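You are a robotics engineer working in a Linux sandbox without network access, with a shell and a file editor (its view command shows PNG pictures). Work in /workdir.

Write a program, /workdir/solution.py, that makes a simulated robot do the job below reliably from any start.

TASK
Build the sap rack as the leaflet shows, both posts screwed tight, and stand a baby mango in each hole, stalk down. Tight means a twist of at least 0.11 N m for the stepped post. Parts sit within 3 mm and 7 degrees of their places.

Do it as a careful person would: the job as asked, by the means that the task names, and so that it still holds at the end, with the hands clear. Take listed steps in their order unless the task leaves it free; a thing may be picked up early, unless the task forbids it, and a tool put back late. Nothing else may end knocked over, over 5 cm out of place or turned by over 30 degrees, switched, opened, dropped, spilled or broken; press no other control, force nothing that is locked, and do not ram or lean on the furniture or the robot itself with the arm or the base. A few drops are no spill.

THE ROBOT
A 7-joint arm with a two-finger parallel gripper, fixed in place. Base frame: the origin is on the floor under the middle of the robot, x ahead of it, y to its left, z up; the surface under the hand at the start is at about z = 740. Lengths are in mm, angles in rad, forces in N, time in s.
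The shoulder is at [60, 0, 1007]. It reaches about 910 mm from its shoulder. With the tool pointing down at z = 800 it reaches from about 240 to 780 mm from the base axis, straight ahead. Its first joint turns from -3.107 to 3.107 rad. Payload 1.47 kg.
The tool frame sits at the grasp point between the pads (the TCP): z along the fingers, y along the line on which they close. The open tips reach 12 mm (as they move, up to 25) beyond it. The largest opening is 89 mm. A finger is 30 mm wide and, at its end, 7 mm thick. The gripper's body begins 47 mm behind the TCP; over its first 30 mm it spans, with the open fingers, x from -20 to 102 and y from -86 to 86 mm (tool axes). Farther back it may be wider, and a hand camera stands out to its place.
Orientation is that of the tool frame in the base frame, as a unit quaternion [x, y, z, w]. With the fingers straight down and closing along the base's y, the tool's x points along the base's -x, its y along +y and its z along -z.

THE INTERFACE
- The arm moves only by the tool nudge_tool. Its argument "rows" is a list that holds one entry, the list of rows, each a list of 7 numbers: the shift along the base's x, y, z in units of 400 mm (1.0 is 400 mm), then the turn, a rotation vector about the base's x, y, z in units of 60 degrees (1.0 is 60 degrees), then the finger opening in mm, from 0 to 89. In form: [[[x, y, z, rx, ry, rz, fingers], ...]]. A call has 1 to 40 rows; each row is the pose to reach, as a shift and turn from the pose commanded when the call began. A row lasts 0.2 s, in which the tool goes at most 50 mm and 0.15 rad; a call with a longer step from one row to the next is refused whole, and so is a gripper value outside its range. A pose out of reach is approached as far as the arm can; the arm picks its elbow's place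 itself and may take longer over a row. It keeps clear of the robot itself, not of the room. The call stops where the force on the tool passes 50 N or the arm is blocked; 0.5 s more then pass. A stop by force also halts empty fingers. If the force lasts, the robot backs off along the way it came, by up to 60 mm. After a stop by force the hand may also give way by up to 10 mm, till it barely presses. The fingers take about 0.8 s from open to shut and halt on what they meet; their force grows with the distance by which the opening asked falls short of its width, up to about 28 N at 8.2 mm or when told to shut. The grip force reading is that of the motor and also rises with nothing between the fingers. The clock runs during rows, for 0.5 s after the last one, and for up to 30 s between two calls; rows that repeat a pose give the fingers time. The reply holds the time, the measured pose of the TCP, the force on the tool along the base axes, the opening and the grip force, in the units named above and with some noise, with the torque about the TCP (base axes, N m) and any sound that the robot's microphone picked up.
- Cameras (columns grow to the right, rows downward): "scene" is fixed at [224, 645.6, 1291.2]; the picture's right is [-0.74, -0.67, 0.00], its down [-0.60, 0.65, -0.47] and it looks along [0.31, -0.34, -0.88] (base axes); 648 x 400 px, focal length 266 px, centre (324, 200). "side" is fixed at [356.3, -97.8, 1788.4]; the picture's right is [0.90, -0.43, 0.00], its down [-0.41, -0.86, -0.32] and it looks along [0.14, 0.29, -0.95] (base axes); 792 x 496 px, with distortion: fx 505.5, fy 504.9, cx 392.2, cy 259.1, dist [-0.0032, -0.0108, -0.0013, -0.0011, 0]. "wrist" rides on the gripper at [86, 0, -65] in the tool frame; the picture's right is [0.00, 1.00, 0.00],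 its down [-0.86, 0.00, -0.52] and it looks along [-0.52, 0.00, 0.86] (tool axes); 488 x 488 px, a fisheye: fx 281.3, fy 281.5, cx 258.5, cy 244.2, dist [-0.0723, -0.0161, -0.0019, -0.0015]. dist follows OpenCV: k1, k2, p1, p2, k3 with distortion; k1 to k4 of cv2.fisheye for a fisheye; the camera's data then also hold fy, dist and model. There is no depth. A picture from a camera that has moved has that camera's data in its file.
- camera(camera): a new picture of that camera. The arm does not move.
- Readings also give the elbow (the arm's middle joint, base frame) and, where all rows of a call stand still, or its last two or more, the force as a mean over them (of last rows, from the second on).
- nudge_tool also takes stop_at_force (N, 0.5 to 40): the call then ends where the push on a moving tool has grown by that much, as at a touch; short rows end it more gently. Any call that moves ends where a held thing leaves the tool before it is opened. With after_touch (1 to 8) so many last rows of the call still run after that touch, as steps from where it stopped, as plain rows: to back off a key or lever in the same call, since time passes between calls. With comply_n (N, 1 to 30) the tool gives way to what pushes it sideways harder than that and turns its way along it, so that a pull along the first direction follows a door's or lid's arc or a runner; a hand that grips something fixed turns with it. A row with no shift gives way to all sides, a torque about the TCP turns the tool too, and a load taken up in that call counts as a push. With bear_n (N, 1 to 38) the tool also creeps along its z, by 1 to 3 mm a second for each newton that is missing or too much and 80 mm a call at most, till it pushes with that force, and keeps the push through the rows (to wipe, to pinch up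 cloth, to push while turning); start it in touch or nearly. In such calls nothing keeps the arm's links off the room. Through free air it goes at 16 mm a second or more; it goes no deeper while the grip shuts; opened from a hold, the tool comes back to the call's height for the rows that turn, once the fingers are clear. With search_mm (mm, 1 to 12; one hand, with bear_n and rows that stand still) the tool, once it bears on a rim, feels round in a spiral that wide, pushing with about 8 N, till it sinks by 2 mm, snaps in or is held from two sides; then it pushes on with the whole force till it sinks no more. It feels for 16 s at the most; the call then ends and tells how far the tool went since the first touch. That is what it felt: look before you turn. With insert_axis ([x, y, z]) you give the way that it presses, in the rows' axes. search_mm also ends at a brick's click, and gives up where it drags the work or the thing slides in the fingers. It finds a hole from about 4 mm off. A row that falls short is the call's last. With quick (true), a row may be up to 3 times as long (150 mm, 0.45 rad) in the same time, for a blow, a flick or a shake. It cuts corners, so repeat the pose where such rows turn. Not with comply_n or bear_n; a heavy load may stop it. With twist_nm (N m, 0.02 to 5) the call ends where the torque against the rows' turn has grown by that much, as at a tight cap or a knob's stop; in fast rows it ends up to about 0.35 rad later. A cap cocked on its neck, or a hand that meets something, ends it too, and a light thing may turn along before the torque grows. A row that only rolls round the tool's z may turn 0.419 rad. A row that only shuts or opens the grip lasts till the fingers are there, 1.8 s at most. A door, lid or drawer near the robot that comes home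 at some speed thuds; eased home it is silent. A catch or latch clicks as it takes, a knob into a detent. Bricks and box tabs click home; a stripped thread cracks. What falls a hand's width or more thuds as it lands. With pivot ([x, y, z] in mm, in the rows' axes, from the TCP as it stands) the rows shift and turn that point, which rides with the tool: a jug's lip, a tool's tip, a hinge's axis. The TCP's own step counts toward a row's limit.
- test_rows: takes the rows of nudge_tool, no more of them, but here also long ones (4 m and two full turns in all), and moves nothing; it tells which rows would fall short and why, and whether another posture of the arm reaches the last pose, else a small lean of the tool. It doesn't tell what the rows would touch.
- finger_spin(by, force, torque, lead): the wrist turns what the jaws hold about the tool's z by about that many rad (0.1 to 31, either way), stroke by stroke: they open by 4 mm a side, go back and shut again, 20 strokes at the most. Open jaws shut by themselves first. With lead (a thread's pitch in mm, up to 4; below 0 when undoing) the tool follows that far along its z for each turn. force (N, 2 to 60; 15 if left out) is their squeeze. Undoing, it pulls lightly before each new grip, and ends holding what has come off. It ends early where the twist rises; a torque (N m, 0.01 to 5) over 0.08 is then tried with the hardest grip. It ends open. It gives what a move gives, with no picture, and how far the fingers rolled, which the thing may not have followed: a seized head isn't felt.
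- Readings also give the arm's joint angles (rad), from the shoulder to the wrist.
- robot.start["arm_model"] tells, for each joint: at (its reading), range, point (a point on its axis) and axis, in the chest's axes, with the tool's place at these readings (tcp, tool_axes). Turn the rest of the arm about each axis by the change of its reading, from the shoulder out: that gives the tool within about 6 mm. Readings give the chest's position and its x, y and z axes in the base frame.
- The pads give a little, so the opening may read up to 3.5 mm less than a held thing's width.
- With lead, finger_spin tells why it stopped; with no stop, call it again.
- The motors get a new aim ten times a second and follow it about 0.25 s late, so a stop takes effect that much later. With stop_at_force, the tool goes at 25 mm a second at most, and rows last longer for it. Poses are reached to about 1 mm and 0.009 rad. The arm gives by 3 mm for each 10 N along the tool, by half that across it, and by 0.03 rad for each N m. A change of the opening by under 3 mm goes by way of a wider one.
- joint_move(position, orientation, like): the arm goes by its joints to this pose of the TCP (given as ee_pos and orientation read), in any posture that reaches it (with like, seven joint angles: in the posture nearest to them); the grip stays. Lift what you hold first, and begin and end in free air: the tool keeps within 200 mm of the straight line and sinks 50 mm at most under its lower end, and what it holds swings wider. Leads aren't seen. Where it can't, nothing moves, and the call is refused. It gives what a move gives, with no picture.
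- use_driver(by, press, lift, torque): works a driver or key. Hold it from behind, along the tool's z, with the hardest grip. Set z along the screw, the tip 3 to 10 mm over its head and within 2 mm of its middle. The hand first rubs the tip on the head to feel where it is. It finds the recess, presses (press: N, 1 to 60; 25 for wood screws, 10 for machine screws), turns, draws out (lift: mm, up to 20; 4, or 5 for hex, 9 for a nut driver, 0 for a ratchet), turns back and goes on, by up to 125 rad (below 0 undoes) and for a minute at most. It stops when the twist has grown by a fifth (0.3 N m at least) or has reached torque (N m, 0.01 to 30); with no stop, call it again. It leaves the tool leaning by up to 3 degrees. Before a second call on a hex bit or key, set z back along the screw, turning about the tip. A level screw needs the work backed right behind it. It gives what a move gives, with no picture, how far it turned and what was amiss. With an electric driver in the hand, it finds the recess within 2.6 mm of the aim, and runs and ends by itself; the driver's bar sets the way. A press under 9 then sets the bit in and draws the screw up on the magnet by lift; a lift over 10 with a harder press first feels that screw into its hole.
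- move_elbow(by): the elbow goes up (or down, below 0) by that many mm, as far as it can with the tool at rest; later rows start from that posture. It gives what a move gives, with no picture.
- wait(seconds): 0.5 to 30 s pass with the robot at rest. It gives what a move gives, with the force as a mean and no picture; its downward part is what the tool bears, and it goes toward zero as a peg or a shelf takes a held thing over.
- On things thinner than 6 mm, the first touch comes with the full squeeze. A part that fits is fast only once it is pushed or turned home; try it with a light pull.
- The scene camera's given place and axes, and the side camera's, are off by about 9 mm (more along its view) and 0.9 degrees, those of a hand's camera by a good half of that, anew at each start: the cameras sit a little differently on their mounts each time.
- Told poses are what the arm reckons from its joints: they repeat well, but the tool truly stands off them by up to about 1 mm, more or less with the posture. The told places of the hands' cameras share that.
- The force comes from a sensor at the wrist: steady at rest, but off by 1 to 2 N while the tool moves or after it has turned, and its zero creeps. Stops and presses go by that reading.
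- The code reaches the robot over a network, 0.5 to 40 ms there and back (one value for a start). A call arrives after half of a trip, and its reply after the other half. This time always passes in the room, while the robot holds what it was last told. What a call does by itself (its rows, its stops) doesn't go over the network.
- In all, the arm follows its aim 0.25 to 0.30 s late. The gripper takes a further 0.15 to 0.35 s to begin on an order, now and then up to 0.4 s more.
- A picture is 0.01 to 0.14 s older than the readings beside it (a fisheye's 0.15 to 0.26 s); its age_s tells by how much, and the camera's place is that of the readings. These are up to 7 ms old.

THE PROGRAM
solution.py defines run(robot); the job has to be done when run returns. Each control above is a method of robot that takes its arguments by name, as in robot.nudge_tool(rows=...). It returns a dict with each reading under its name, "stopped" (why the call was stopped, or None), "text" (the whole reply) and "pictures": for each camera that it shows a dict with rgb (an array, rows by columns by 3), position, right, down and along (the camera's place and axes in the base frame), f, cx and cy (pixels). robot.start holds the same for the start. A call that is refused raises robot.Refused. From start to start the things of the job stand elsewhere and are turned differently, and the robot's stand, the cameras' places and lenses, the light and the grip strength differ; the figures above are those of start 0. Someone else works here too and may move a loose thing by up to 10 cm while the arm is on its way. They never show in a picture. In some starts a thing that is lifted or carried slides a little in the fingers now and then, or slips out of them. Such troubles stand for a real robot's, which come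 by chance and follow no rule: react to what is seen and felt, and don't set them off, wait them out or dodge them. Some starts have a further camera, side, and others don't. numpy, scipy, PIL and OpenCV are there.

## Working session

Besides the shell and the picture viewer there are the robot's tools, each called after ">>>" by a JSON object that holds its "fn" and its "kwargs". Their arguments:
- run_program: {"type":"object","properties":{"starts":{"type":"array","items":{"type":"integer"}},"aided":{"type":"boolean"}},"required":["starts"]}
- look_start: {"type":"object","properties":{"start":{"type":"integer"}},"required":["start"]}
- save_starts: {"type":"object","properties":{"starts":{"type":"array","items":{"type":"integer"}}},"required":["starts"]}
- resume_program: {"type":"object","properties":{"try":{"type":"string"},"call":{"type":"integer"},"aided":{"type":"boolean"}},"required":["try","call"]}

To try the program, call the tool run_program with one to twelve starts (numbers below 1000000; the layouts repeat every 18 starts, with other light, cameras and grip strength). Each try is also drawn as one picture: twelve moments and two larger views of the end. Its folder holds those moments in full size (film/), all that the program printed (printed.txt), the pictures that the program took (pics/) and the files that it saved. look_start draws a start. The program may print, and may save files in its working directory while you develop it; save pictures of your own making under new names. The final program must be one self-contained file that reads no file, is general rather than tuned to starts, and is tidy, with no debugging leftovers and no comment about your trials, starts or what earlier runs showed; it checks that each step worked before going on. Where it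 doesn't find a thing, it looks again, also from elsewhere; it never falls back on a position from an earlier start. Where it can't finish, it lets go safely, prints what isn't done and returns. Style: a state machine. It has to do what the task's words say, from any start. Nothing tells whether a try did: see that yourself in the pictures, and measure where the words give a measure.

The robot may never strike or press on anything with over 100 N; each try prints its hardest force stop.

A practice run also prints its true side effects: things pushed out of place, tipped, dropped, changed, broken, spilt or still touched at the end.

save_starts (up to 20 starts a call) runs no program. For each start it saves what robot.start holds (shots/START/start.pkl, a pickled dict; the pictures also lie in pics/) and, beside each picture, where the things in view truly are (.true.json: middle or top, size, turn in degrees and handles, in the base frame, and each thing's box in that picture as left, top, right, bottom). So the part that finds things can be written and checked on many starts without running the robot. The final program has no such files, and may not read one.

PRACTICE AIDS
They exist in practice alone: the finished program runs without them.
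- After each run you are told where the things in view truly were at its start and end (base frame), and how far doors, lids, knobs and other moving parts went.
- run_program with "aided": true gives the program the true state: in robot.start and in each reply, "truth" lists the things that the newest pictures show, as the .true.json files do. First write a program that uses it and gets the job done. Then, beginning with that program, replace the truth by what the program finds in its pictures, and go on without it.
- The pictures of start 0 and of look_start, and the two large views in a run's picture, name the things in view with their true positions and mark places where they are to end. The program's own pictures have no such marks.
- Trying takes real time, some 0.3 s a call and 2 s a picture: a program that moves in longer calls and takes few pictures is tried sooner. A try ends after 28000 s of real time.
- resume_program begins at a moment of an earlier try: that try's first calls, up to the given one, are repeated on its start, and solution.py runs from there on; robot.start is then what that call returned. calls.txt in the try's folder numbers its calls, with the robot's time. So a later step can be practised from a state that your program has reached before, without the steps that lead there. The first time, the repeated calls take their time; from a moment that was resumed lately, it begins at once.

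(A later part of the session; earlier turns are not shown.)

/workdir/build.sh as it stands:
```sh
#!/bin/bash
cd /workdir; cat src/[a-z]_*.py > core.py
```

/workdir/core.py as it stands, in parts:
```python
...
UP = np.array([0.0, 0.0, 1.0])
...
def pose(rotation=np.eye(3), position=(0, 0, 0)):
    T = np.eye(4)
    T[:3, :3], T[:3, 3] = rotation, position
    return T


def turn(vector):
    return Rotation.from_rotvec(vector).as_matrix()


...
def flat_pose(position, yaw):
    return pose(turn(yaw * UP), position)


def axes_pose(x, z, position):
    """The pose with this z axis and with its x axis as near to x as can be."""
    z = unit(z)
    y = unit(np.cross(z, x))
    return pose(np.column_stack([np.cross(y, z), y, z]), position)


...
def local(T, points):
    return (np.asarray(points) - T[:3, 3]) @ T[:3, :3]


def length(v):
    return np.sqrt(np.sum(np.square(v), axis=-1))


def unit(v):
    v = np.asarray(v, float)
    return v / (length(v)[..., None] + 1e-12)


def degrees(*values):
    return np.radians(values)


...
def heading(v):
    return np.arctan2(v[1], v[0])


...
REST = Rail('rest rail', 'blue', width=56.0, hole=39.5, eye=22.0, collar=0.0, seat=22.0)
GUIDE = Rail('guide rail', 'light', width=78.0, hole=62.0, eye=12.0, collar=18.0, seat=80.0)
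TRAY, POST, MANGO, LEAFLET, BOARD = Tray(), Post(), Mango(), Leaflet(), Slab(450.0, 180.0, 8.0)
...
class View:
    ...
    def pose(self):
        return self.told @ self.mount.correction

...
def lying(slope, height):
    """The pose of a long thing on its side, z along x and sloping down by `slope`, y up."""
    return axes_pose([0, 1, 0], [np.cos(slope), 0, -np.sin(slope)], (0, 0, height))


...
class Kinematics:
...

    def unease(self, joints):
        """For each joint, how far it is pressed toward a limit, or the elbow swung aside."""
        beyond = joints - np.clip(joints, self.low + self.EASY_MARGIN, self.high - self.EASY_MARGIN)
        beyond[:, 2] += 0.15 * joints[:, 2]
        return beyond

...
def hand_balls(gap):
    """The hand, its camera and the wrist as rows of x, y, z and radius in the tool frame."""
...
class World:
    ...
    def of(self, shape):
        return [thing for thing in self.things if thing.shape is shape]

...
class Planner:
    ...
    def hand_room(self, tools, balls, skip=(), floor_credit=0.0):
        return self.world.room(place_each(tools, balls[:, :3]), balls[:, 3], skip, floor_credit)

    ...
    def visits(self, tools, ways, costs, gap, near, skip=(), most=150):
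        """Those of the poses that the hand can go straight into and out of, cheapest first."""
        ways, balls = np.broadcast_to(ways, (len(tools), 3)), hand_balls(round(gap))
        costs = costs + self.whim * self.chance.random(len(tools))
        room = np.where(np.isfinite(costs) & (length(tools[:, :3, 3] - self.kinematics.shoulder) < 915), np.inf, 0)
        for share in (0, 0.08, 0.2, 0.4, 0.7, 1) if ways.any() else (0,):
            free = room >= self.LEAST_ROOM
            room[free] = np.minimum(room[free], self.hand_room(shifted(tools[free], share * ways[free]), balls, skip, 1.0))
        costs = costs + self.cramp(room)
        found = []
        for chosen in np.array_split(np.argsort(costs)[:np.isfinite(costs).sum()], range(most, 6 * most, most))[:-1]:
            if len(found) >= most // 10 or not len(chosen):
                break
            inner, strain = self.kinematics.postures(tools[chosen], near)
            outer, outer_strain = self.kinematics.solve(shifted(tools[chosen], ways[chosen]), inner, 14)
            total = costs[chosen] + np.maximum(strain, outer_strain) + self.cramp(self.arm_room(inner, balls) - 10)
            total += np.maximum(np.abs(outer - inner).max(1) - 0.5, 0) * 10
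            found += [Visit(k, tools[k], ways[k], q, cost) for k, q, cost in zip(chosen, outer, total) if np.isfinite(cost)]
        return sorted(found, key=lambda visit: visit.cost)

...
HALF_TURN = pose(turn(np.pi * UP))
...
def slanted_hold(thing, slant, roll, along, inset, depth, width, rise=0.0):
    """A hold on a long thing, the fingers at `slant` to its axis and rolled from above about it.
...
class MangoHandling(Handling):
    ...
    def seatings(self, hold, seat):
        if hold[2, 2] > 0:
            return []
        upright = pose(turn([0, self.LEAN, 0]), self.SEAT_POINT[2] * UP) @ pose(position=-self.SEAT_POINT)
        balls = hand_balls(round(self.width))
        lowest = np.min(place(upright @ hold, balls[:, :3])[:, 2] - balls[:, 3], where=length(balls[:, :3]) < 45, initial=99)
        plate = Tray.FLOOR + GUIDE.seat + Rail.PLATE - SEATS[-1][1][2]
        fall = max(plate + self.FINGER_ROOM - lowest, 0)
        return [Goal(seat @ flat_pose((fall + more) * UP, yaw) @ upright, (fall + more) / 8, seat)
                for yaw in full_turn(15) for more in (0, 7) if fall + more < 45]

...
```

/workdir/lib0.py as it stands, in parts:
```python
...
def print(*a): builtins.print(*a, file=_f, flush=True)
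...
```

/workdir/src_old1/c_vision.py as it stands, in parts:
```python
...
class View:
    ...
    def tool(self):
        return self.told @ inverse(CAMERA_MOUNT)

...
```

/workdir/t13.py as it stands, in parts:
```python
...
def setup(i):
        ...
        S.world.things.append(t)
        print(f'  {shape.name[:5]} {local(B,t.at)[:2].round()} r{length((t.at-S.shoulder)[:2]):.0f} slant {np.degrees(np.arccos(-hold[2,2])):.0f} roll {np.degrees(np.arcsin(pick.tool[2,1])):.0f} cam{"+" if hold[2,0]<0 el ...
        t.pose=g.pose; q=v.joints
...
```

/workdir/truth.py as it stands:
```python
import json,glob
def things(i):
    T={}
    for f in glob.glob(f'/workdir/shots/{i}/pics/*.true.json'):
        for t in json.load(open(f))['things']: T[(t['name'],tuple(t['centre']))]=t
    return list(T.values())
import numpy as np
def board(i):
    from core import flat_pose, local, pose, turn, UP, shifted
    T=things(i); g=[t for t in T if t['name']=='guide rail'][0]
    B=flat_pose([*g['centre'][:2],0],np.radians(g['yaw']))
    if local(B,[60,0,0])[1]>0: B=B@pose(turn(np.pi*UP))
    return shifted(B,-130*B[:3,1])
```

```bash
cd /workdir; cat > ed.py <<'EOF'
def sub(f,a,b):
    f='/workdir/src/'+[x for x in __import__('os').listdir('/workdir/src') if x.startswith(f)][0]
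    s=open(f).read(); assert s.count(a)==1,(f,s.count(a),a); open(f,'w').write(s.replace(a,b))
EOF
python3 - <<'EOF'
from ed import sub
sub('e','''    def unease(self''','''    def within_reach(self, tools):
        """Whether the outstretched arm could bring its wrist to where each of these poses needs it."""
        wrist = local(self.tool, self.points[5])
        shoulder = np.einsum('ni,nij->nj', self.shoulder - tools[:, :3, 3], tools[:, :3, :3])
        stretch = length(self.points[3] - self.shoulder) + length(self.points[5] - self.points[3])
        return np.hypot(length(shoulder[:, :2]) - length(wrist[:2]), shoulder[:, 2] - wrist[2]) < stretch - 2

    def unease(self''')
sub('f',"(length(tools[:, :3, 3] - self.kinematics.shoulder) < 915)","self.kinematics.within_reach(tools)")
sub('g',"(fall + more) / 8, seat)","max(fall + more - 30, 0) / 2.5, seat)")
EOF
./build.sh; (python3 t13.py "[1,2,4,5,7,8,9,10]" > o1.txt &  python3 t13.py "range(11,18)" > o2.txt; wait); cat o1.txt o2.txt | grep -v -E "rest|guide" | cut -c1-150
```

```text
layout 1
  stepp [ -88. -176.] r302 slant 0 roll 0 cam- cost 1.2+0.1 seat [-208.   -0.  752.] q [ 0.8  0.1  0.   2.2 -0.   0.8  0.1] legs 1 top 867 1.2s
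  stepp [ 264. -170.] r525 slant 0 roll 0 cam- cost 0.1+0.1 seat [208.  -0. 752.] q [ 0.1  0.5  0.   1.6 -0.   1.   0.1] legs 1 top 867 1.0s
  baby  [-323. -113.] r387 slant 66 roll -0 cam- cost 0.7+3.9 seat [150.   0. 855.] q [-0.3  0.4  0.   2.1 -1.4 -1.   0.6] legs 3 top 958 2.0s
  baby  [-387.   -3.] r514 slant 74 roll -0 cam+ cost 0.7+4.8 seat [ 74.   0. 861.] q [ 0.1 -0.1  0.   2.5  2.1  0.8  0.6] legs 2 top 1099 1.8s
  baby  [-338.  117.] r609 slant 66 roll 0 cam+ cost 0.7+4.1 seat [ -2.  -0. 855.] q [ 0.2 -0.1  0.   2.5  1.8  0.8  0.8] legs 2 top 1094 1.4s
  baby  [343. -93.] r633 slant 66 roll 0 cam+ cost 0.7+4.1 seat [-78.  -0. 855.] q [ 0.4 -0.3  0.   2.6  2.   0.7  0.8] legs 2 top 1094 1.4s
  baby  [337. 108.] r766 slant 125 roll 0 cam- cost 1.8+11.7 STAGE [-360. -100.  772.] q [ 1.9  0.4 -0.6  1.9 -0.   1.4  2.6] legs 3 top 930 0.6s
  baby  [-360. -100.] r415 slant 58 roll -0 cam- cost 1.7+4.4 seat [-154.    1.  856.] q [ 1.3  0.1 -0.   2.6  1.4 -0.8 -0.6] legs 2 top 1015 1.3s
layout 2
  stepp [-417. -117.] r472 slant 0 roll 0 cam- cost 0.1+0.1 seat [-208.   -0.  752.] q [ 0.9  0.3 -0.   2.   0.   0.9 -0.2] legs 2 top 927 1.4s
  stepp [442. -46.] r770 slant 25 roll 0 cam- cost 1.1+10.1 STAGE [ 90.  -0. 752.] q [ 0.3  0.2 -0.   2.2 -0.1  0.3  0.1] legs 1 top 879 1.0s
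  stepp [90. -0.] r578 slant 0 roll 0 cam- cost 0.1+0.0 seat [208.   0. 752.] q [ 0.2  0.7  0.   1.4 -0.   1.1 -0.1] legs 1 top 867 1.3s
  baby  [-322. -113.] r434 slant 66 roll -0 cam- cost 0.5+3.9 seat [150.   0. 855.] q [-0.1  0.5 -0.   2.  -1.3 -0.9  0.7] legs 4 top 1014 2.4s
  baby  [-386.   -3.] r560 slant 66 roll 0 cam+ cost 1.0+3.9 seat [ -2.  -0. 855.] q [0.3 0.  0.  2.4 1.9 0.7 0.8] legs 2 top 1094 2.2s
  baby  [-337.  117.] r657 slant 66 roll 0 cam+ cost 0.7+4.0 seat [ 74.   0. 855.] q [0.2 0.1 0.  2.3 2.1 0.6 0.8] legs 2 top 954 1.6s
  baby  [344. -92.] r665 slant 66 roll 0 cam+ cost 0.7+3.9 seat [-78.  -0. 855.] q [ 0.4 -0.1  0.   2.5  2.1  0.6  0.7] legs 2 top 1094 1.0s
  baby  [339. 108.] r805 slant 125 roll 0 cam- cost 3.3+11.6 STAGE [-360. -100.  772.] q [ 1.8  0.5 -0.5  1.7 -0.   1.4  2.6] legs 3 top 930 0.5s
  baby  [-360. -100.] r460 slant 58 roll -0 cam- cost 0.8+4.2 seat [-154.    1.  856.] q [ 1.2  0.2 -0.   2.4  1.4 -0.8 -0.6] legs 2 top 1015 1.2s
layout 4
  stepp [ 438. -117.] r662 slant 0 roll 0 cam- cost 0.2+0.1 seat [208.   0. 752.] q [-0.8  0.4  0.   1.9 -0.   0.9 -0.2] legs 2 top 927 1.3s
  stepp [-314.  289.] r706 slant 60 roll 0 cam+ cost 2.0+12.1 STAGE [  0.   0. 752.] q [-0.2  1.   0.   1.  -0.2  2.1 -0.2] legs 3 top 918 0.8s
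  stepp [0. 0.] r431 slant 0 roll 0 cam- cost 0.2+0.1 seat [-208.   -0.  752.] q [ 0.1 -0.1  0.   2.4  0.   0.8 -0.1] legs 1 top 867 0.9s
  baby  [-323. -113.] r330 slant 66 roll -0 cam- cost 1.1+3.9 seat [150.   0. 855.] q [-1.3  0.4  0.1  2.3 -1.5 -1.   0.5] legs 3 top 954 2.4s
  baby  [-387.   -3.] r457 slant 58 roll 0 cam+ cost 1.9+4.1 seat [-74.   1. 856.] q [ 0.1  0.6  0.   1.5 -0.4  2.  -0.4] legs 2 top 955 2.4s
  baby  [-338.  117.] r547 slant 66 roll -0 cam+ cost 0.7+3.9 seat [-150.   -0.  855.] q [-0.   0.8  0.   1.1 -0.   2.4  0. ] legs 2 top 1014 1.4s
  baby  [343. -92.] r590 slant 66 roll 0 cam+ cost 0.7+3.9 seat [  2.   0. 855.] q [-0.1  0.8  0.   1.1 -0.5  2.3 -0.4] legs 3 top 1014 1.3s
  baby  [338. 108.] r711 slant 105 roll 0 cam- cost 1.4+10.9 STAGE [-360.    0.  772.] q [ 0.9  0.2 -0.4  2.1 -0.   1.   2.6] legs 2 top 882 0.8s
  baby  [-360.    0.] r447 slant 66 roll -0 cam- cost 1.3+4.1 seat [ 74.  -0. 855.] q [-1.3  0.4  0.1  2.3 -1.7 -1.1  0.6] legs 3 top 974 1.6s
layout 5
  stepp [-308.  -18.] r552 slant 0 roll 0 cam- cost 0.1+0.0 seat [-208.   -0.  752.] q [ 0.6  0.2 -0.   2.1  0.   0.8 -0.1] legs 1 top 867 1.1s
  stepp [307. 273.] r707 slant 0 roll 0 cam- cost 1.6+0.2 seat [208.   0. 752.] q [-0.3 -0.   0.   2.4  0.   0.8  1.3] legs 1 top 867 0.7s
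  baby  [343. -92.] r399 slant 66 roll 0 cam+ cost 0.7+4.0 seat [ 78.  -0. 855.] q [ 0.   0.8 -0.   1.1  0.   2.4  0. ] legs 0 top 0 2.1s
  baby  [-323. -112.] r503 slant 66 roll 0 cam+ cost 1.3+3.9 seat [  2.   0. 855.] q [ 0.3  0.9 -0.   1.  -0.   2.4 -0. ] legs 2 top 1004 1.9s
  baby  [338. 108.] r565 slant 66 roll 0 cam+ cost 0.7+3.9 seat [154.   0. 855.] q [-0.1  0.9 -0.   1.  -0.1  2.4 -0.1] legs 2 top 1014 1.9s
  baby  [-387.   -3.] r621 slant 66 roll 0 cam+ cost 0.7+4.0 seat [-74.   0. 855.] q [0.2 1.  0.1 0.9 0.3 2.4 0.4] legs 2 top 1124 1.8s
  baby  [-379.  206.] r766 slant 105 roll -30 cam+ cost 7.6+13.1 STAGE [360.  -0. 772.] q [-0.8  0.4 -0.   1.8  0.5  1.3 -0.6] legs 4 top 938 0.4s
  baby  [360.  -0.] r483 slant 58 roll -0 cam+ cost 1.1+4.1 seat [-154.   -0.  856.] q [ 0.7 -0.3  0.   2.6 -1.7  0.6 -1. ] legs 3 top 1015 0.9s
layout 7
  stepp [-286.  -39.] r508 slant 0 roll 0 cam- cost 0.1+0.0 seat [-208.   -0.  752.] q [ 1.   0.3 -0.   2.   0.   0.9  0.2] legs 1 top 867 0.8s
  stepp [340. -21.] r676 slant 0 roll 0 cam- cost 0.1+0.1 seat [208.  -0. 752.] q [ 0.2  0.6  0.   1.5 -0.   1.   0.2] legs 1 top 867 0.7s
  baby  [-323. -113.] r454 slant 66 roll -0 cam- cost 0.5+3.9 seat [150.   0. 855.] q [-0.1  0.4 -0.   2.2 -1.2 -0.9  0.5] legs 4 top 1014 1.5s
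  baby  [-387.   -3.] r581 slant 66 roll 0 cam+ cost 0.6+4.0 seat [ -2.  -0. 855.] q [ 0.4 -0.1  0.   2.5  2.   0.7  0.8] legs 2 top 1094 1.6s
  baby  [343. -93.] r626 slant 66 roll 0 cam+ cost 0.7+4.0 seat [ 74.   0. 855.] q [ 0.3 -0.   0.   2.4  2.2  0.5  0.7] legs 2 top 1094 1.1s
  baby  [-337.  117.] r671 slant 66 roll 0 cam+ cost 1.5+4.0 seat [-78.  -0. 855.] q [ 0.6 -0.1  0.   2.5  2.2  0.5  0.7] legs 2 top 954 0.9s
  baby  [337. 108.] r774 slant 125 roll 0 cam- cost 1.9+11.6 STAGE [-360. -100.  772.] q [ 1.8  0.7 -0.6  1.5  0.1  1.5  2.6] legs 3 top 1010 0.5s
  baby  [-360. -100.] r483 slant 58 roll -0 cam- cost 0.9+4.2 seat [-154.    1.  856.] q [ 1.3  0.3 -0.   2.3  1.5 -0.8 -0.7] legs 2 top 1015 1.0s
layout 8
  stepp [-534.  -16.] r536 slant 115 roll 0 cam+ cost 1.4+20.3 STAGE [ 40.  -0. 770.] q [-0.5  0.2 -0.1  2.2  0.4  0.9  0.8] legs 2 top 893 0.7s
  stepp [40. -0.] r447 slant 115 roll 0 cam+ cost 1.3+20.2 STAGE [ 40.  -0. 770.] q [-0.5  0.2 -0.   2.2  0.4  0.9  0.8] legs 1 top 833 0.7s
  stepp [40. -0.] r447 slant 115 roll 0 cam+ cost 1.3+20.2 STAGE [ 40.  -0. 770.] q [-0.5  0.2 -0.   2.2  0.4  0.9  0.8] legs 1 top 833 0.9s
  stepp [40. -0.] r447 slant 115 roll 0 cam+ cost 1.3+20.2 STAGE [ 40.  -0. 770.] q [-0.5  0.2 -0.   2.2  0.4  0.9  0.8] legs 1 top 833 1.0s
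  stepp [40. -0.] r447 slant 115 roll 0 cam+ cost 1.3+20.2 STAGE [ 40.  -0. 770.] q [-0.5  0.2 -0.   2.2  0.4  0.9  0.8] legs 1 top 833 1.0s
  stepp [40. -0.] r447 slant 115 roll 0 cam+ cost 1.3+20.2 STAGE [ 40.  -0. 770.] q [-0.5  0.2 -0.   2.2  0.4  0.9  0.8] legs 1 top 833 1.0s
  stepp [40. -0.] r447 slant 115 roll 0 cam+ cost 1.3+20.2 STAGE [ 40.  -0. 770.] q [-0.5  0.2 -0.   2.2  0.4  0.9  0.8] legs 1 top 833 1.0s
  stepp [40. -0.] r447 slant 115 roll 0 cam+ cost 1.3+20.2 STAGE [ 40.  -0. 770.] q [-0.5  0.2 -0.   2.2  0.4  0.9  0.8] legs 1 top 833 1.0s
  stepp [40. -0.] r447 slant 115 roll 0 cam+ cost 1.3+20.2 STAGE [ 40.  -0. 770.] q [-0.5  0.2 -0.   2.2  0.4  0.9  0.8] legs 1 top 833 0.7s
  stepp [40. -0.] r447 slant 115 roll 0 cam+ cost 1.3+20.2 STAGE [ 40.  -0. 770.] q [-0.5  0.2 -0.   2.2  0.4  0.9  0.8] legs 1 top 833 0.7s
  stepp [40. -0.] r447 slant 115 roll 0 cam+ cost 1.3+20.2 STAGE [ 40.  -0. 770.] q [-0.5  0.2 -0.   2.2  0.4  0.9  0.8] legs 1 top 833 0.7s
  stepp [40. -0.] r447 slant 115 roll 0 cam+ cost 1.3+20.2 STAGE [ 40.  -0. 770.] q [-0.5  0.2 -0.   2.2  0.4  0.9  0.8] legs 1 top 833 0.7s
  stepp [40. -0.] r447 slant 115 roll 0 cam+ cost 1.3+20.2 STAGE [ 40.  -0. 770.] q [-0.5  0.2 -0.   2.2  0.4  0.9  0.8] legs 1 top 833 0.7s
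  stepp [40. -0.] r447 slant 115 roll 0 cam+ cost 1.3+20.2 STAGE [ 40.  -0. 770.] q [-0.5  0.2 -0.   2.2  0.4  0.9  0.8] legs 1 top 833 0.7s
layout 9
  stepp [359.  39.] r577 slant 0 roll 0 cam- cost 0.1+0.1 seat [208.  -0. 752.] q [ 0.5  0.2  0.   2.1 -0.   0.8  0. ] legs 1 top 867 1.2s
  stepp [-430.  131.] r788 slant 45 roll 0 cam- cost 1.2+10.2 STAGE [  0.   0. 752.] q [ 1.4  0.2  0.   2.4  1.5 -0.6 -0.7] legs 1 top 876 0.7s
  stepp [0. 0.] r475 slant 0 roll 0 cam- cost 0.2+0.1 seat [-208.   -0.  752.] q [ 1.3  0.4  0.1  1.9 -0.   0.9 -0.7] legs 1 top 867 0.9s
  baby  [344. -92.] r457 slant 66 roll 0 cam+ cost 0.7+4.1 seat [-154.    0.  855.] q [ 1.4 -0.1 -0.   2.5 -2.   0.6 -0.7] legs 5 top 1067 1.5s
  baby  [-323. -113.] r539 slant 66 roll 0 cam+ cost 0.6+4.1 seat [-78.  -0. 855.] q [ 1.2 -0.2 -0.   2.6 -2.3  0.5 -0.6] legs 2 top 1014 1.7s
  baby  [337. 108.] r629 slant 66 roll 0 cam+ cost 1.2+4.3 seat [150.  -0. 855.] q [ 0.5 -0.3  0.   2.7  2.1  0.6  0.7] legs 2 top 1009 1.2s
  baby  [-387.   -2.] r661 slant 58 roll -0 cam+ cost 1.0+4.2 seat [ -2.  -1. 856.] q [ 1.  -0.3 -0.   2.6  2.   0.4  0.9] legs 2 top 956 1.4s
  baby  [-337.  117.] r719 slant 74 roll -15 cam+ cost 5.9+7.2 seat [ 74.  -1. 861.] q [ 0.7 -0.3 -0.   2.8  2.5  0.6  0.4] legs 2 top 969 0.5s
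layout 10
  stepp [397.  47.] r631 slant 0 roll 0 cam- cost 0.1+0.1 seat [208.  -0. 752.] q [ 0.4  0.2  0.   2.1 -0.   0.9 -0.1] legs 1 top 867 0.7s
  stepp [-272.  114.] r657 slant 0 roll 0 cam- cost 0.1+0.1 seat [-208.   -0.  752.] q [ 1.3  0.3 -0.   2.   0.   0.9  0.2] legs 1 top 867 0.6s
  baby  [343. -93.] r487 slant 66 roll 0 cam+ cost 0.5+4.0 seat [-154.   -0.  855.] q [ 1.3 -0.2 -0.   2.6 -2.2  0.6 -0.6] legs 2 top 1014 1.2s
  baby  [-322. -113.] r502 slant 66 roll -0 cam- cost 0.6+4.0 seat [150.  -0. 855.] q [-0.1  0.2  0.1  2.6 -1.2 -1.   0.4] legs 2 top 954 1.4s
  baby  [-387.   -4.] r626 slant 66 roll 0 cam+ cost 0.6+4.3 seat [ 74.  -0. 855.] q [ 0.6 -0.3 -0.   2.7  2.2  0.5  0.7] legs 2 top 1014 1.5s
  baby  [331. 211.] r741 slant 105 roll 0 cam- cost 1.5+11.1 STAGE [ 360. -100.  772.] q [ 0.3  0.3 -0.2  1.9 -0.   1.1  2.5] legs 1 top 874 0.4s
  baby  [ 360. -100.] r493 slant 58 roll -0 cam- cost 0.8+4.3 seat [ -2.   1. 856.] q [ 1.4  0.1 -0.   2.5  1.5 -0.9 -0.6] legs 2 top 1015 1.3s
  FAIL baby mango [array([-379.,  257.,  763.])] [0]
layout 11
  stepp [-321.    9.] r485 slant 0 roll 0 cam- cost 0.1+0.0 seat [-208.   -0.  752.] q [ 0.4 -0.  -0.   2.4  0.   0.8 -0.2] legs 1 top 867 1.4s
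  stepp [446. -57.] r611 slant 0 roll 0 cam- cost 0.2+0.1 seat [208.   0. 752.] q [-0.6  0.2  0.   2.1 -0.   0.8 -0.3] legs 1 top 867 1.2s
  baby  [-323. -112.] r390 slant 66 roll -0 cam- cost 1.8+4.0 seat [150.  -0. 855.] q [-1.2  0.3  0.1  2.4 -1.6 -1.1  0.5] legs 3 top 964 2.3s
  baby  [343. -92.] r507 slant 66 roll 0 cam+ cost 0.6+3.9 seat [-74.   0. 855.] q [0.  0.8 0.  1.1 0.  2.4 0.1] legs 4 top 1014 1.6s
  baby  [-387.   -3.] r514 slant 66 roll 0 cam+ cost 0.7+3.9 seat [-150.   -0.  855.] q [0.1 0.9 0.  1.  0.2 2.4 0.2] legs 3 top 1014 1.8s
  baby  [-388.  206.] r689 slant 66 roll 0 cam+ cost 2.5+3.9 seat [  2.  -0. 855.] q [-0.1  0.9  0.   1.  -0.1  2.4 -0.1] legs 2 top 1004 1.5s
  baby  [312. 207.] r712 slant 74 roll -0 cam+ cost 2.5+6.2 seat [ 74.  -0. 861.] q [-0.7 -0.4 -0.   2.8  1.8  1.   0.7] legs 1 top 959 0.6s
layout 12
  stepp [-428. -105.] r618 slant 0 roll 0 cam- cost 0.1+0.0 seat [-208.   -0.  752.] q [ 1.1  0.5 -0.   1.6  0.   1.  -0.2] legs 1 top 867 1.0s
  stepp [295.  37.] r681 slant 0 roll 0 cam- cost 0.1+0.1 seat [208.  -0. 752.] q [ 0.4  0.6  0.   1.5 -0.   1.  -0.4] legs 1 top 867 0.8s
  baby  [-323. -113.] r548 slant 66 roll 0 cam+ cost 0.5+3.9 seat [ 74.  -0. 855.] q [0.5 0.1 0.  2.3 2.1 0.6 0.8] legs 2 top 1014 1.7s
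  baby  [343. -93.] r596 slant 66 roll 0 cam+ cost 0.7+3.9 seat [150.  -0. 855.] q [0.3 0.1 0.  2.2 1.9 0.7 0.8] legs 2 top 1094 1.4s
  baby  [-387.   -3.] r675 slant 66 roll -0 cam- cost 0.8+3.9 seat [-154.   -0.  855.] q [ 0.9  0.3  0.1  2.5 -0.1 -0.8  0. ] legs 2 top 1014 1.4s
  baby  [-338.  116.] r755 slant 105 roll -15 cam+ cost 3.4+12.7 STAGE [-360. -100.  772.] q [ 1.3  0.6  0.1  1.4  0.2  1.3 -0.1] legs 1 top 876 0.9s
  baby  [-360. -100.] r580 slant 66 roll -0 cam+ cost 0.6+4.1 seat [ -2.  -0. 855.] q [0.7 0.  0.  2.3 2.3 0.5 0.6] legs 2 top 1094 1.3s
  baby  [282. 221.] r844 slant 125 roll 0 cam- cost 3.6+13.7 STAGE [-360. -100.  772.] q [ 1.6  0.8 -0.1  1.1 -0.3  1.6  2.4] legs 4 top 1010 0.6s
  baby  [-360. -100.] r580 slant 66 roll -0 cam- cost 0.6+3.9 seat [-78.  -0. 855.] q [ 1.1  0.2 -0.1  2.6  0.2 -0.8 -0. ] legs 2 top 1094 0.9s
layout 13
  stepp [374. -12.] r639 slant 0 roll 0 cam- cost 0.1+0.1 seat [208.  -0. 752.] q [ 0.3  0.4  0.   1.8 -0.   0.9  0.1] legs 1 top 867 0.9s
  stepp [-276.  323.] r880 slant 60 roll 0 cam- cost 1.5+10.2 STAGE [  0.   0. 752.] q [ 1.2  0.4  0.   2.5  1.1 -0.9 -0.2] legs 2 top 933 0.5s
  stepp [0. 0.] r518 slant 0 roll 0 cam- cost 0.2+0.0 seat [-208.   -0.  752.] q [ 1.1  0.4  0.1  1.8 -0.   0.9 -0.4] legs 1 top 867 0.8s
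  baby  [-322. -113.] r507 slant 66 roll 0 cam+ cost 0.5+3.9 seat [ 74.  -0. 855.] q [ 0.4 -0.1  0.   2.5  2.1  0.6  0.7] legs 2 top 1014 1.5s
  baby  [344. -92.] r558 slant 66 roll 0 cam+ cost 0.7+3.9 seat [150.  -0. 855.] q [0.2 0.  0.  2.4 1.9 0.7 0.8] legs 2 top 954 1.3s
  baby  [-386.   -3.] r634 slant 66 roll 0 cam+ cost 0.7+4.1 seat [ -2.  -0. 855.] q [ 0.7 -0.1  0.   2.5  2.3  0.5  0.6] legs 2 top 1014 1.8s
  baby  [-337.  117.] r711 slant 66 roll 15 cam- cost 6.1+4.1 seat [-154.   -0.  855.] q [ 1.3  0.2  0.   2.6  0.7 -0.9 -0.2] legs 2 top 954 0.8s
  baby  [339. 108.] r720 slant 105 roll 0 cam- cost 1.5+12.0 STAGE [-360. -100.  772.] q [ 2.   0.6 -0.6  1.6  0.3  1.2  2.6] legs 3 top 1014 0.6s
  baby  [-360. -100.] r541 slant 66 roll -0 cam+ cost 0.7+4.4 seat [-78.   0. 855.] q [ 1.1 -0.1 -0.   2.5 -2.2  0.5 -0.6] legs 2 top 1014 1.2s
layout 14
  stepp [ 308. -179.] r505 slant 0 roll 0 cam- cost 0.1+0.1 seat [208.  -0. 752.] q [ 0.3  0.5  0.   1.7 -0.   1.   0. ] legs 1 top 867 1.1s
  stepp [-510.   26.] r700 slant 70 roll -0 cam- cost 1.9+10.3 STAGE [-90.  -0. 752.] q [ 0.3  0.8  0.1  1.5  0.9  1.7 -2.4] legs 4 top 993 0.7s
  stepp [-90.  -0.] r518 slant 0 roll 0 cam- cost 0.2+0.0 seat [-208.   -0.  752.] q [ 1.   0.3  0.   1.9 -0.   0.9 -2.3] legs 1 top 867 0.9s
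  baby  [-323. -113.] r479 slant 66 roll 0 cam+ cost 0.5+3.9 seat [ -2.  -0. 855.] q [ 0.5 -0.1  0.   2.5  2.1  0.6  0.7] legs 2 top 1014 1.7s
  baby  [343. -93.] r591 slant 66 roll 0 cam+ cost 0.7+3.9 seat [150.   0. 855.] q [0.2 0.  0.  2.4 2.1 0.6 0.7] legs 1 top 954 1.3s
  baby  [-387.   -3.] r606 slant 66 roll 0 cam+ cost 0.7+4.0 seat [ 74.  -0. 855.] q [ 0.3 -0.   0.   2.4  1.9  0.7  0.8] legs 2 top 954 1.6s
  baby  [-338.  117.] r690 slant 74 roll -15 cam+ cost 4.5+6.5 seat [-78.  -1. 861.] q [ 0.7 -0.2  0.   2.6  2.5  0.6  0.4] legs 2 top 959 0.9s
  baby  [337. 108.] r745 slant 125 roll 0 cam- cost 1.9+12.1 STAGE [-360. -100.  772.] q [ 1.9  0.8 -0.6  1.3  0.2  1.6  2.6] legs 3 top 1010 0.5s
  baby  [-360. -100.] r510 slant 58 roll -0 cam- cost 1.2+4.2 seat [-154.   -0.  856.] q [ 1.1  0.   0.1  2.7  0.6 -0.6 -0.2] legs 2 top 1015 1.0s
layout 15
  stepp [-211. -174.] r272 slant 0 roll 0 cam- cost 2.1+0.1 seat [-208.   -0.  752.] q [ 0.4  0.  -0.1  2.4 -0.   0.8 -1.5] legs 1 top 867 0.9s
  stepp [419.  22.] r638 slant 0 roll 0 cam- cost 0.2+0.1 seat [208.   0. 752.] q [-0.6  0.2  0.   2.1 -0.   0.8 -1.6] legs 1 top 867 0.7s
  baby  [-323. -112.] r390 slant 66 roll -0 cam- cost 1.8+4.0 seat [150.  -0. 855.] q [-1.2  0.3  0.1  2.4 -1.6 -1.1  0.5] legs 3 top 964 2.1s
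  baby  [343. -92.] r507 slant 66 roll 0 cam+ cost 0.6+3.9 seat [-74.   0. 855.] q [0.  0.8 0.  1.1 0.  2.4 0.1] legs 4 top 1014 1.4s
  baby  [-387.   -3.] r514 slant 66 roll 0 cam+ cost 0.7+3.9 seat [-150.   -0.  855.] q [0.1 0.9 0.  1.  0.2 2.4 0.2] legs 3 top 1014 1.7s
  baby  [-338.  117.] r587 slant 66 roll -0 cam+ cost 0.6+3.9 seat [  2.  -0. 855.] q [-0.1  0.9  0.   1.  -0.1  2.4 -0.1] legs 2 top 1014 1.1s
  baby  [338. 108.] r645 slant 74 roll -15 cam- cost 4.3+6.2 seat [ 74.  -0. 861.] q [-1.4  0.3  0.4  2.7 -1.4 -1.2  0.2] legs 3 top 1019 0.6s
layout 16
  stepp [-323.  233.] r746 slant 135 roll 0 cam- cost 1.6+21.0 STAGE [ 40.  -0. 770.] q [ 0.3  0.4  0.1  2.   0.7  1.2 -2.4] legs 2 top 905 0.5s
  stepp [40. -0.] r479 slant 115 roll 0 cam- cost 1.4+20.2 STAGE [ 40.  -0. 770.] q [ 0.5  0.3 -0.   2.1  0.4  0.9 -2.1] legs 1 top 833 0.7s
  stepp [40. -0.] r479 slant 115 roll 0 cam- cost 1.3+20.2 STAGE [ 40.  -0. 770.] q [ 0.5  0.3 -0.   2.1  0.4  0.9 -2.1] legs 1 top 833 0.7s
  stepp [40. -0.] r479 slant 115 roll 0 cam- cost 1.3+20.2 STAGE [ 40.  -0. 770.] q [ 0.5  0.3 -0.   2.1  0.4  0.9 -2.1] legs 1 top 833 0.7s
  stepp [40. -0.] r479 slant 115 roll 0 cam- cost 1.3+20.2 STAGE [ 40.  -0. 770.] q [ 0.5  0.3 -0.   2.1  0.4  0.9 -2.1] legs 1 top 833 0.7s
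  stepp [40. -0.] r479 slant 115 roll 0 cam- cost 1.3+20.2 STAGE [ 40.  -0. 770.] q [ 0.5  0.3 -0.   2.1  0.4  0.9 -2.1] legs 1 top 833 0.7s
  stepp [40. -0.] r479 slant 115 roll 0 cam- cost 1.3+20.2 STAGE [ 40.  -0. 770.] q [ 0.5  0.3 -0.   2.1  0.4  0.9 -2.1] legs 1 top 833 0.7s
  stepp [40. -0.] r479 slant 115 roll 0 cam- cost 1.3+20.2 STAGE [ 40.  -0. 770.] q [ 0.5  0.3 -0.   2.1  0.4  0.9 -2.1] legs 1 top 833 0.8s
  stepp [40. -0.] r479 slant 115 roll 0 cam- cost 1.3+20.2 STAGE [ 40.  -0. 770.] q [ 0.5  0.3 -0.   2.1  0.4  0.9 -2.1] legs 1 top 833 0.7s
  stepp [40. -0.] r479 slant 115 roll 0 cam- cost 1.3+20.2 STAGE [ 40.  -0. 770.] q [ 0.5  0.3 -0.   2.1  0.4  0.9 -2.1] legs 1 top 833 0.8s
  stepp [40. -0.] r479 slant 115 roll 0 cam- cost 1.3+20.2 STAGE [ 40.  -0. 770.] q [ 0.5  0.3 -0.   2.1  0.4  0.9 -2.1] legs 1 top 833 0.8s
  stepp [40. -0.] r479 slant 115 roll 0 cam- cost 1.3+20.2 STAGE [ 40.  -0. 770.] q [ 0.5  0.3 -0.   2.1  0.4  0.9 -2.1] legs 1 top 833 0.8s
  stepp [40. -0.] r479 slant 115 roll 0 cam- cost 1.3+20.2 STAGE [ 40.  -0. 770.] q [ 0.5  0.3 -0.   2.1  0.4  0.9 -2.1] legs 1 top 833 0.8s
  stepp [40. -0.] r479 slant 115 roll 0 cam- cost 1.3+20.2 STAGE [ 40.  -0. 770.] q [ 0.5  0.3 -0.   2.1  0.4  0.9 -2.1] legs 1 top 833 0.7s
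layout 17
  stepp [-331.  107.] r619 slant 0 roll 0 cam- cost 0.1+0.1 seat [-208.   -0.  752.] q [ 0.3  0.1 -0.   2.2  0.   0.8 -0.2] legs 1 top 867 0.9s
  stepp [434.  71.] r718 slant 25 roll 0 cam- cost 1.1+10.2 STAGE [  0.   0. 752.] q [-0.3 -0.   0.   2.4  0.7  0.6 -1.6] legs 1 top 879 0.8s
  stepp [0. 0.] r454 slant 0 roll 0 cam- cost 0.1+0.1 seat [208.   0. 752.] q [-0.5  0.3 -0.   2.   0.   0.9 -1.3] legs 1 top 867 0.9s
  baby  [-323. -112.] r428 slant 66 roll 0 cam+ cost 0.6+3.9 seat [150.  -0. 855.] q [-0.7 -0.1 -0.   2.5  1.7  0.9  0.8] legs 2 top 954 1.7s
  baby  [343. -93.] r539 slant 66 roll 0 cam+ cost 0.7+4.1 seat [ 74.  -0. 855.] q [-0.6 -0.2  0.   2.6  1.8  0.8  0.8] legs 2 top 1094 1.6s
  baby  [-387.   -3.] r554 slant 66 roll 0 cam+ cost 0.7+4.5 seat [ -2.  -0. 855.] q [-0.2 -0.3 -0.1  2.7  2.1  0.6  0.7] legs 1 top 954 2.1s
  baby  [-358.  208.] r722 slant 58 roll 0 cam+ cost 0.6+4.0 seat [-74.   1. 856.] q [ 0.2  0.8  0.   1.  -0.4  2.3 -0.4] legs 4 top 1015 1.5s
  baby  [298. 209.] r750 slant 58 roll -0 cam- cost 3.0+4.9 seat [-150.   -0.  856.] q [-0.2  1.   0.5  0.8  0.1  2.3 -2.5] legs 2 top 1002 0.8s
```

```bash
cd /workdir; python3 - <<'EOF'
from ed import sub
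import re
sub('g','''def slanted_hold(thing, slant, roll, along, inset, depth, width, rise=0.0):''','''def slanted_hold(thing, slant, roll, along, inset, depth, width, rise=0.0, skew=0.0):''')
sub('g','''    frame = axes_pose(np.cross(up, UP), UP, along * UP) @ pose(turn(roll * UP)) @ pose(position=(0, rise, 0))
''','''    frame = axes_pose(np.cross(up, UP), UP, along * UP) @ pose(turn([0, skew, 0]) @ turn(roll * UP)) @ pose(position=(0, rise, 0))
''')
sub('g',"3 * abs(roll) + (10 - corner) / 3)","3 * abs(roll) + (10 - corner) / 3 + 6 * (slant > 1.3))")
EOF
./build.sh; cat > t14.py <<'EOF'
import t13; t13.LY=0
from t13 import *
for i,at in ((6,(-365,212)),(6,(314,212)),(10,(-379,257))):
    S,B=setup(i); t=min(S.world.of(MANGO),key=lambda t:length(local(B,t.at)[:2]-at))
    if i==6:
        d=t.axis*[1,1,0]; t.pose=flat_pose(t.at,heading(d))@lying(np.radians(15),0)
    S.world.things=[x for x in S.world.things if x is t or x.shape not in (MANGO,POST,REST,GUIDE)]
    t0=time.time()
    P=list(itertools.product(degrees(35,50,65,80,100,115,130,145),degrees(-30,-20,-10,0,10,20,30),(-25,-5,15),(0,3,6),degrees(-36,-24,-12,0,12,24,36)))
    H=np.array([slanted_hold(t,s,r,a,7*np.sign(np.cos(s)),8.5,52,ri,k)@w for s,r,a,ri,k in P for w in (pose(),HALF_TURN)])
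    C=np.repeat([4*abs(r)+abs(a+5)/15+ri/3+5*abs(k) for s,r,a,ri,k in P],2); T=t.pose@H; print('gen',time.time()-t0)
    C[S.planner.hand_room(T,hand_balls(52),[t],1.0)<3.5]=np.inf
    for op in (68,78,89):
        t0=time.time(); V=S.planner.visits(T,unit(UP-T[:,:3,1]*T[:,2:3,1])*70,C,op,np.zeros(7))
        print(i,at,op,len(V),f'{time.time()-t0:.1f}s')
        for v in V[:3]: s,r,a,ri,k=P[v.index//2]; print('   ',np.degrees([s,r,k]),a,ri,f'cost {v.cost:.1f}',v.joints.round(1),S.planner.hand_room(v.tool[None],hand_balls(op)))
EOF
python3 t14.py
```

```text
gen 1.0164072513580322
6 (-365, 212) 68 10 0.1s
    [100. -30. -12.] -25 0 cost 8.0 [ 1.1  1.  -0.1  1.2  0.   0.4  1.4] [3.5]
    [100. -30. -12.] -25 0 cost 8.0 [ 1.1  1.  -0.   1.2 -0.   0.4 -1.7] [3.5]
    [100. -30. -12.] -25 3 cost 8.1 [ 1.1  1.  -0.1  1.2  0.   0.4  1.4] [5.74]
6 (-365, 212) 78 18 0.1s
    [100. -30. -12.] -25 3 cost 8.0 [ 1.1  1.  -0.1  1.2  0.   0.4  1.4] [4.95]
    [100. -30. -12.] -25 3 cost 8.1 [ 1.1  1.  -0.   1.2 -0.   0.4 -1.7] [4.95]
    [100. -30. -12.] -25 0 cost 8.6 [ 1.1  1.  -0.1  1.2  0.   0.4  1.4] [2.52]
6 (-365, 212) 89 25 0.1s
    [ 50. -10.  36.] -5 6 cost 7.8 [ 1.5  1.2 -0.5  0.9 -0.5  0.6  1.4] [5.74]
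    [ 65. -20.  24.] -25 0 cost 7.9 [ 1.4  1.1 -0.3  1.  -0.3  0.6  1.3] [4.83]
    [ 65. -20.  24.] -25 0 cost 7.9 [ 1.3  1.1 -0.2  1.  -0.5  0.6 -1.7] [4.83]
gen 0.9847357273101807
6 (314, 212) 68 10 0.0s
    [ 50.  10. -12.] -5 3 cost 5.8 [ 0.1  1.2  0.5  1.   0.3  0.1 -0.9] [3.63]
    [ 50.   0. -12.] -5 3 cost 5.9 [ 0.1  1.3  0.5  0.8  0.4  0.3 -1. ] [4.77]
    [50. 10.  0.] -5 6 cost 6.0 [ 0.   1.2  0.6  1.   0.4  0.2 -1.3] [4.38]
6 (314, 212) 78 15 0.0s
    [ 50.   0. -12.] -5 3 cost 4.4 [ 0.1  1.3  0.5  0.8  0.4  0.3 -1. ] [7.3]
    [ 50.   0. -12.] -5 6 cost 4.9 [ 0.1  1.3  0.5  0.8  0.4  0.3 -1. ] [9.48]
    [ 50.  10. -12.] -5 6 cost 5.0 [ 0.1  1.2  0.5  1.   0.2  0.1 -0.9] [7.45]
6 (314, 212) 89 22 0.1s
    [ 50.   0. -12.] -5 3 cost 4.0 [ 0.1  1.3  0.5  0.8  0.4  0.3 -1. ] [9.]
    [ 50.  10. -12.] -5 3 cost 4.6 [ 0.1  1.2  0.5  1.   0.3  0.1 -0.9] [5.92]
    [ 50.   0. -12.] -5 6 cost 4.6 [ 0.1  1.3  0.5  0.8  0.4  0.3 -1. ] [11.9]
gen 0.9435245990753174
10 (-379, 257) 68 11 0.0s
    [100. -30.   0.] -25 6 cost 7.6 [ 1.3  0.9 -0.1  1.2 -0.1  0.5 -1.2] [4.6]
    [100. -30.   0.] -25 6 cost 7.6 [ 1.4  0.9 -0.1  1.2 -0.   0.5  1.9] [4.6]
    [100. -30.   0.] -5 6 cost 7.8 [ 1.4  1.  -0.1  1.2 -0.1  0.5 -1.2] [2.61]
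10 (-379, 257) 78 15 0.0s
    [100. -30.   0.] -25 6 cost 7.7 [ 1.3  0.9 -0.1  1.2 -0.1  0.5 -1.2] [4.4]
    [100. -30.   0.] -25 6 cost 7.7 [ 1.4  0.9 -0.1  1.2 -0.   0.5  1.9] [4.4]
    [115. -20. -12.] -25 6 cost 8.2 [ 1.2  1.   0.1  1.   0.1  0.6 -1.3] [5.55]
10 (-379, 257) 89 20 0.1s
    [100. -30.   0.] -25 6 cost 7.5 [ 1.3  0.9 -0.1  1.2 -0.1  0.5 -1.2] [4.66]
    [100. -30.   0.] -25 6 cost 7.6 [ 1.4  0.9 -0.1  1.2 -0.   0.5  1.9] [4.66]
    [115. -20. -12.] -25 6 cost 7.8 [ 1.2  1.   0.1  1.   0.1  0.6 -1.3] [6.61]
```

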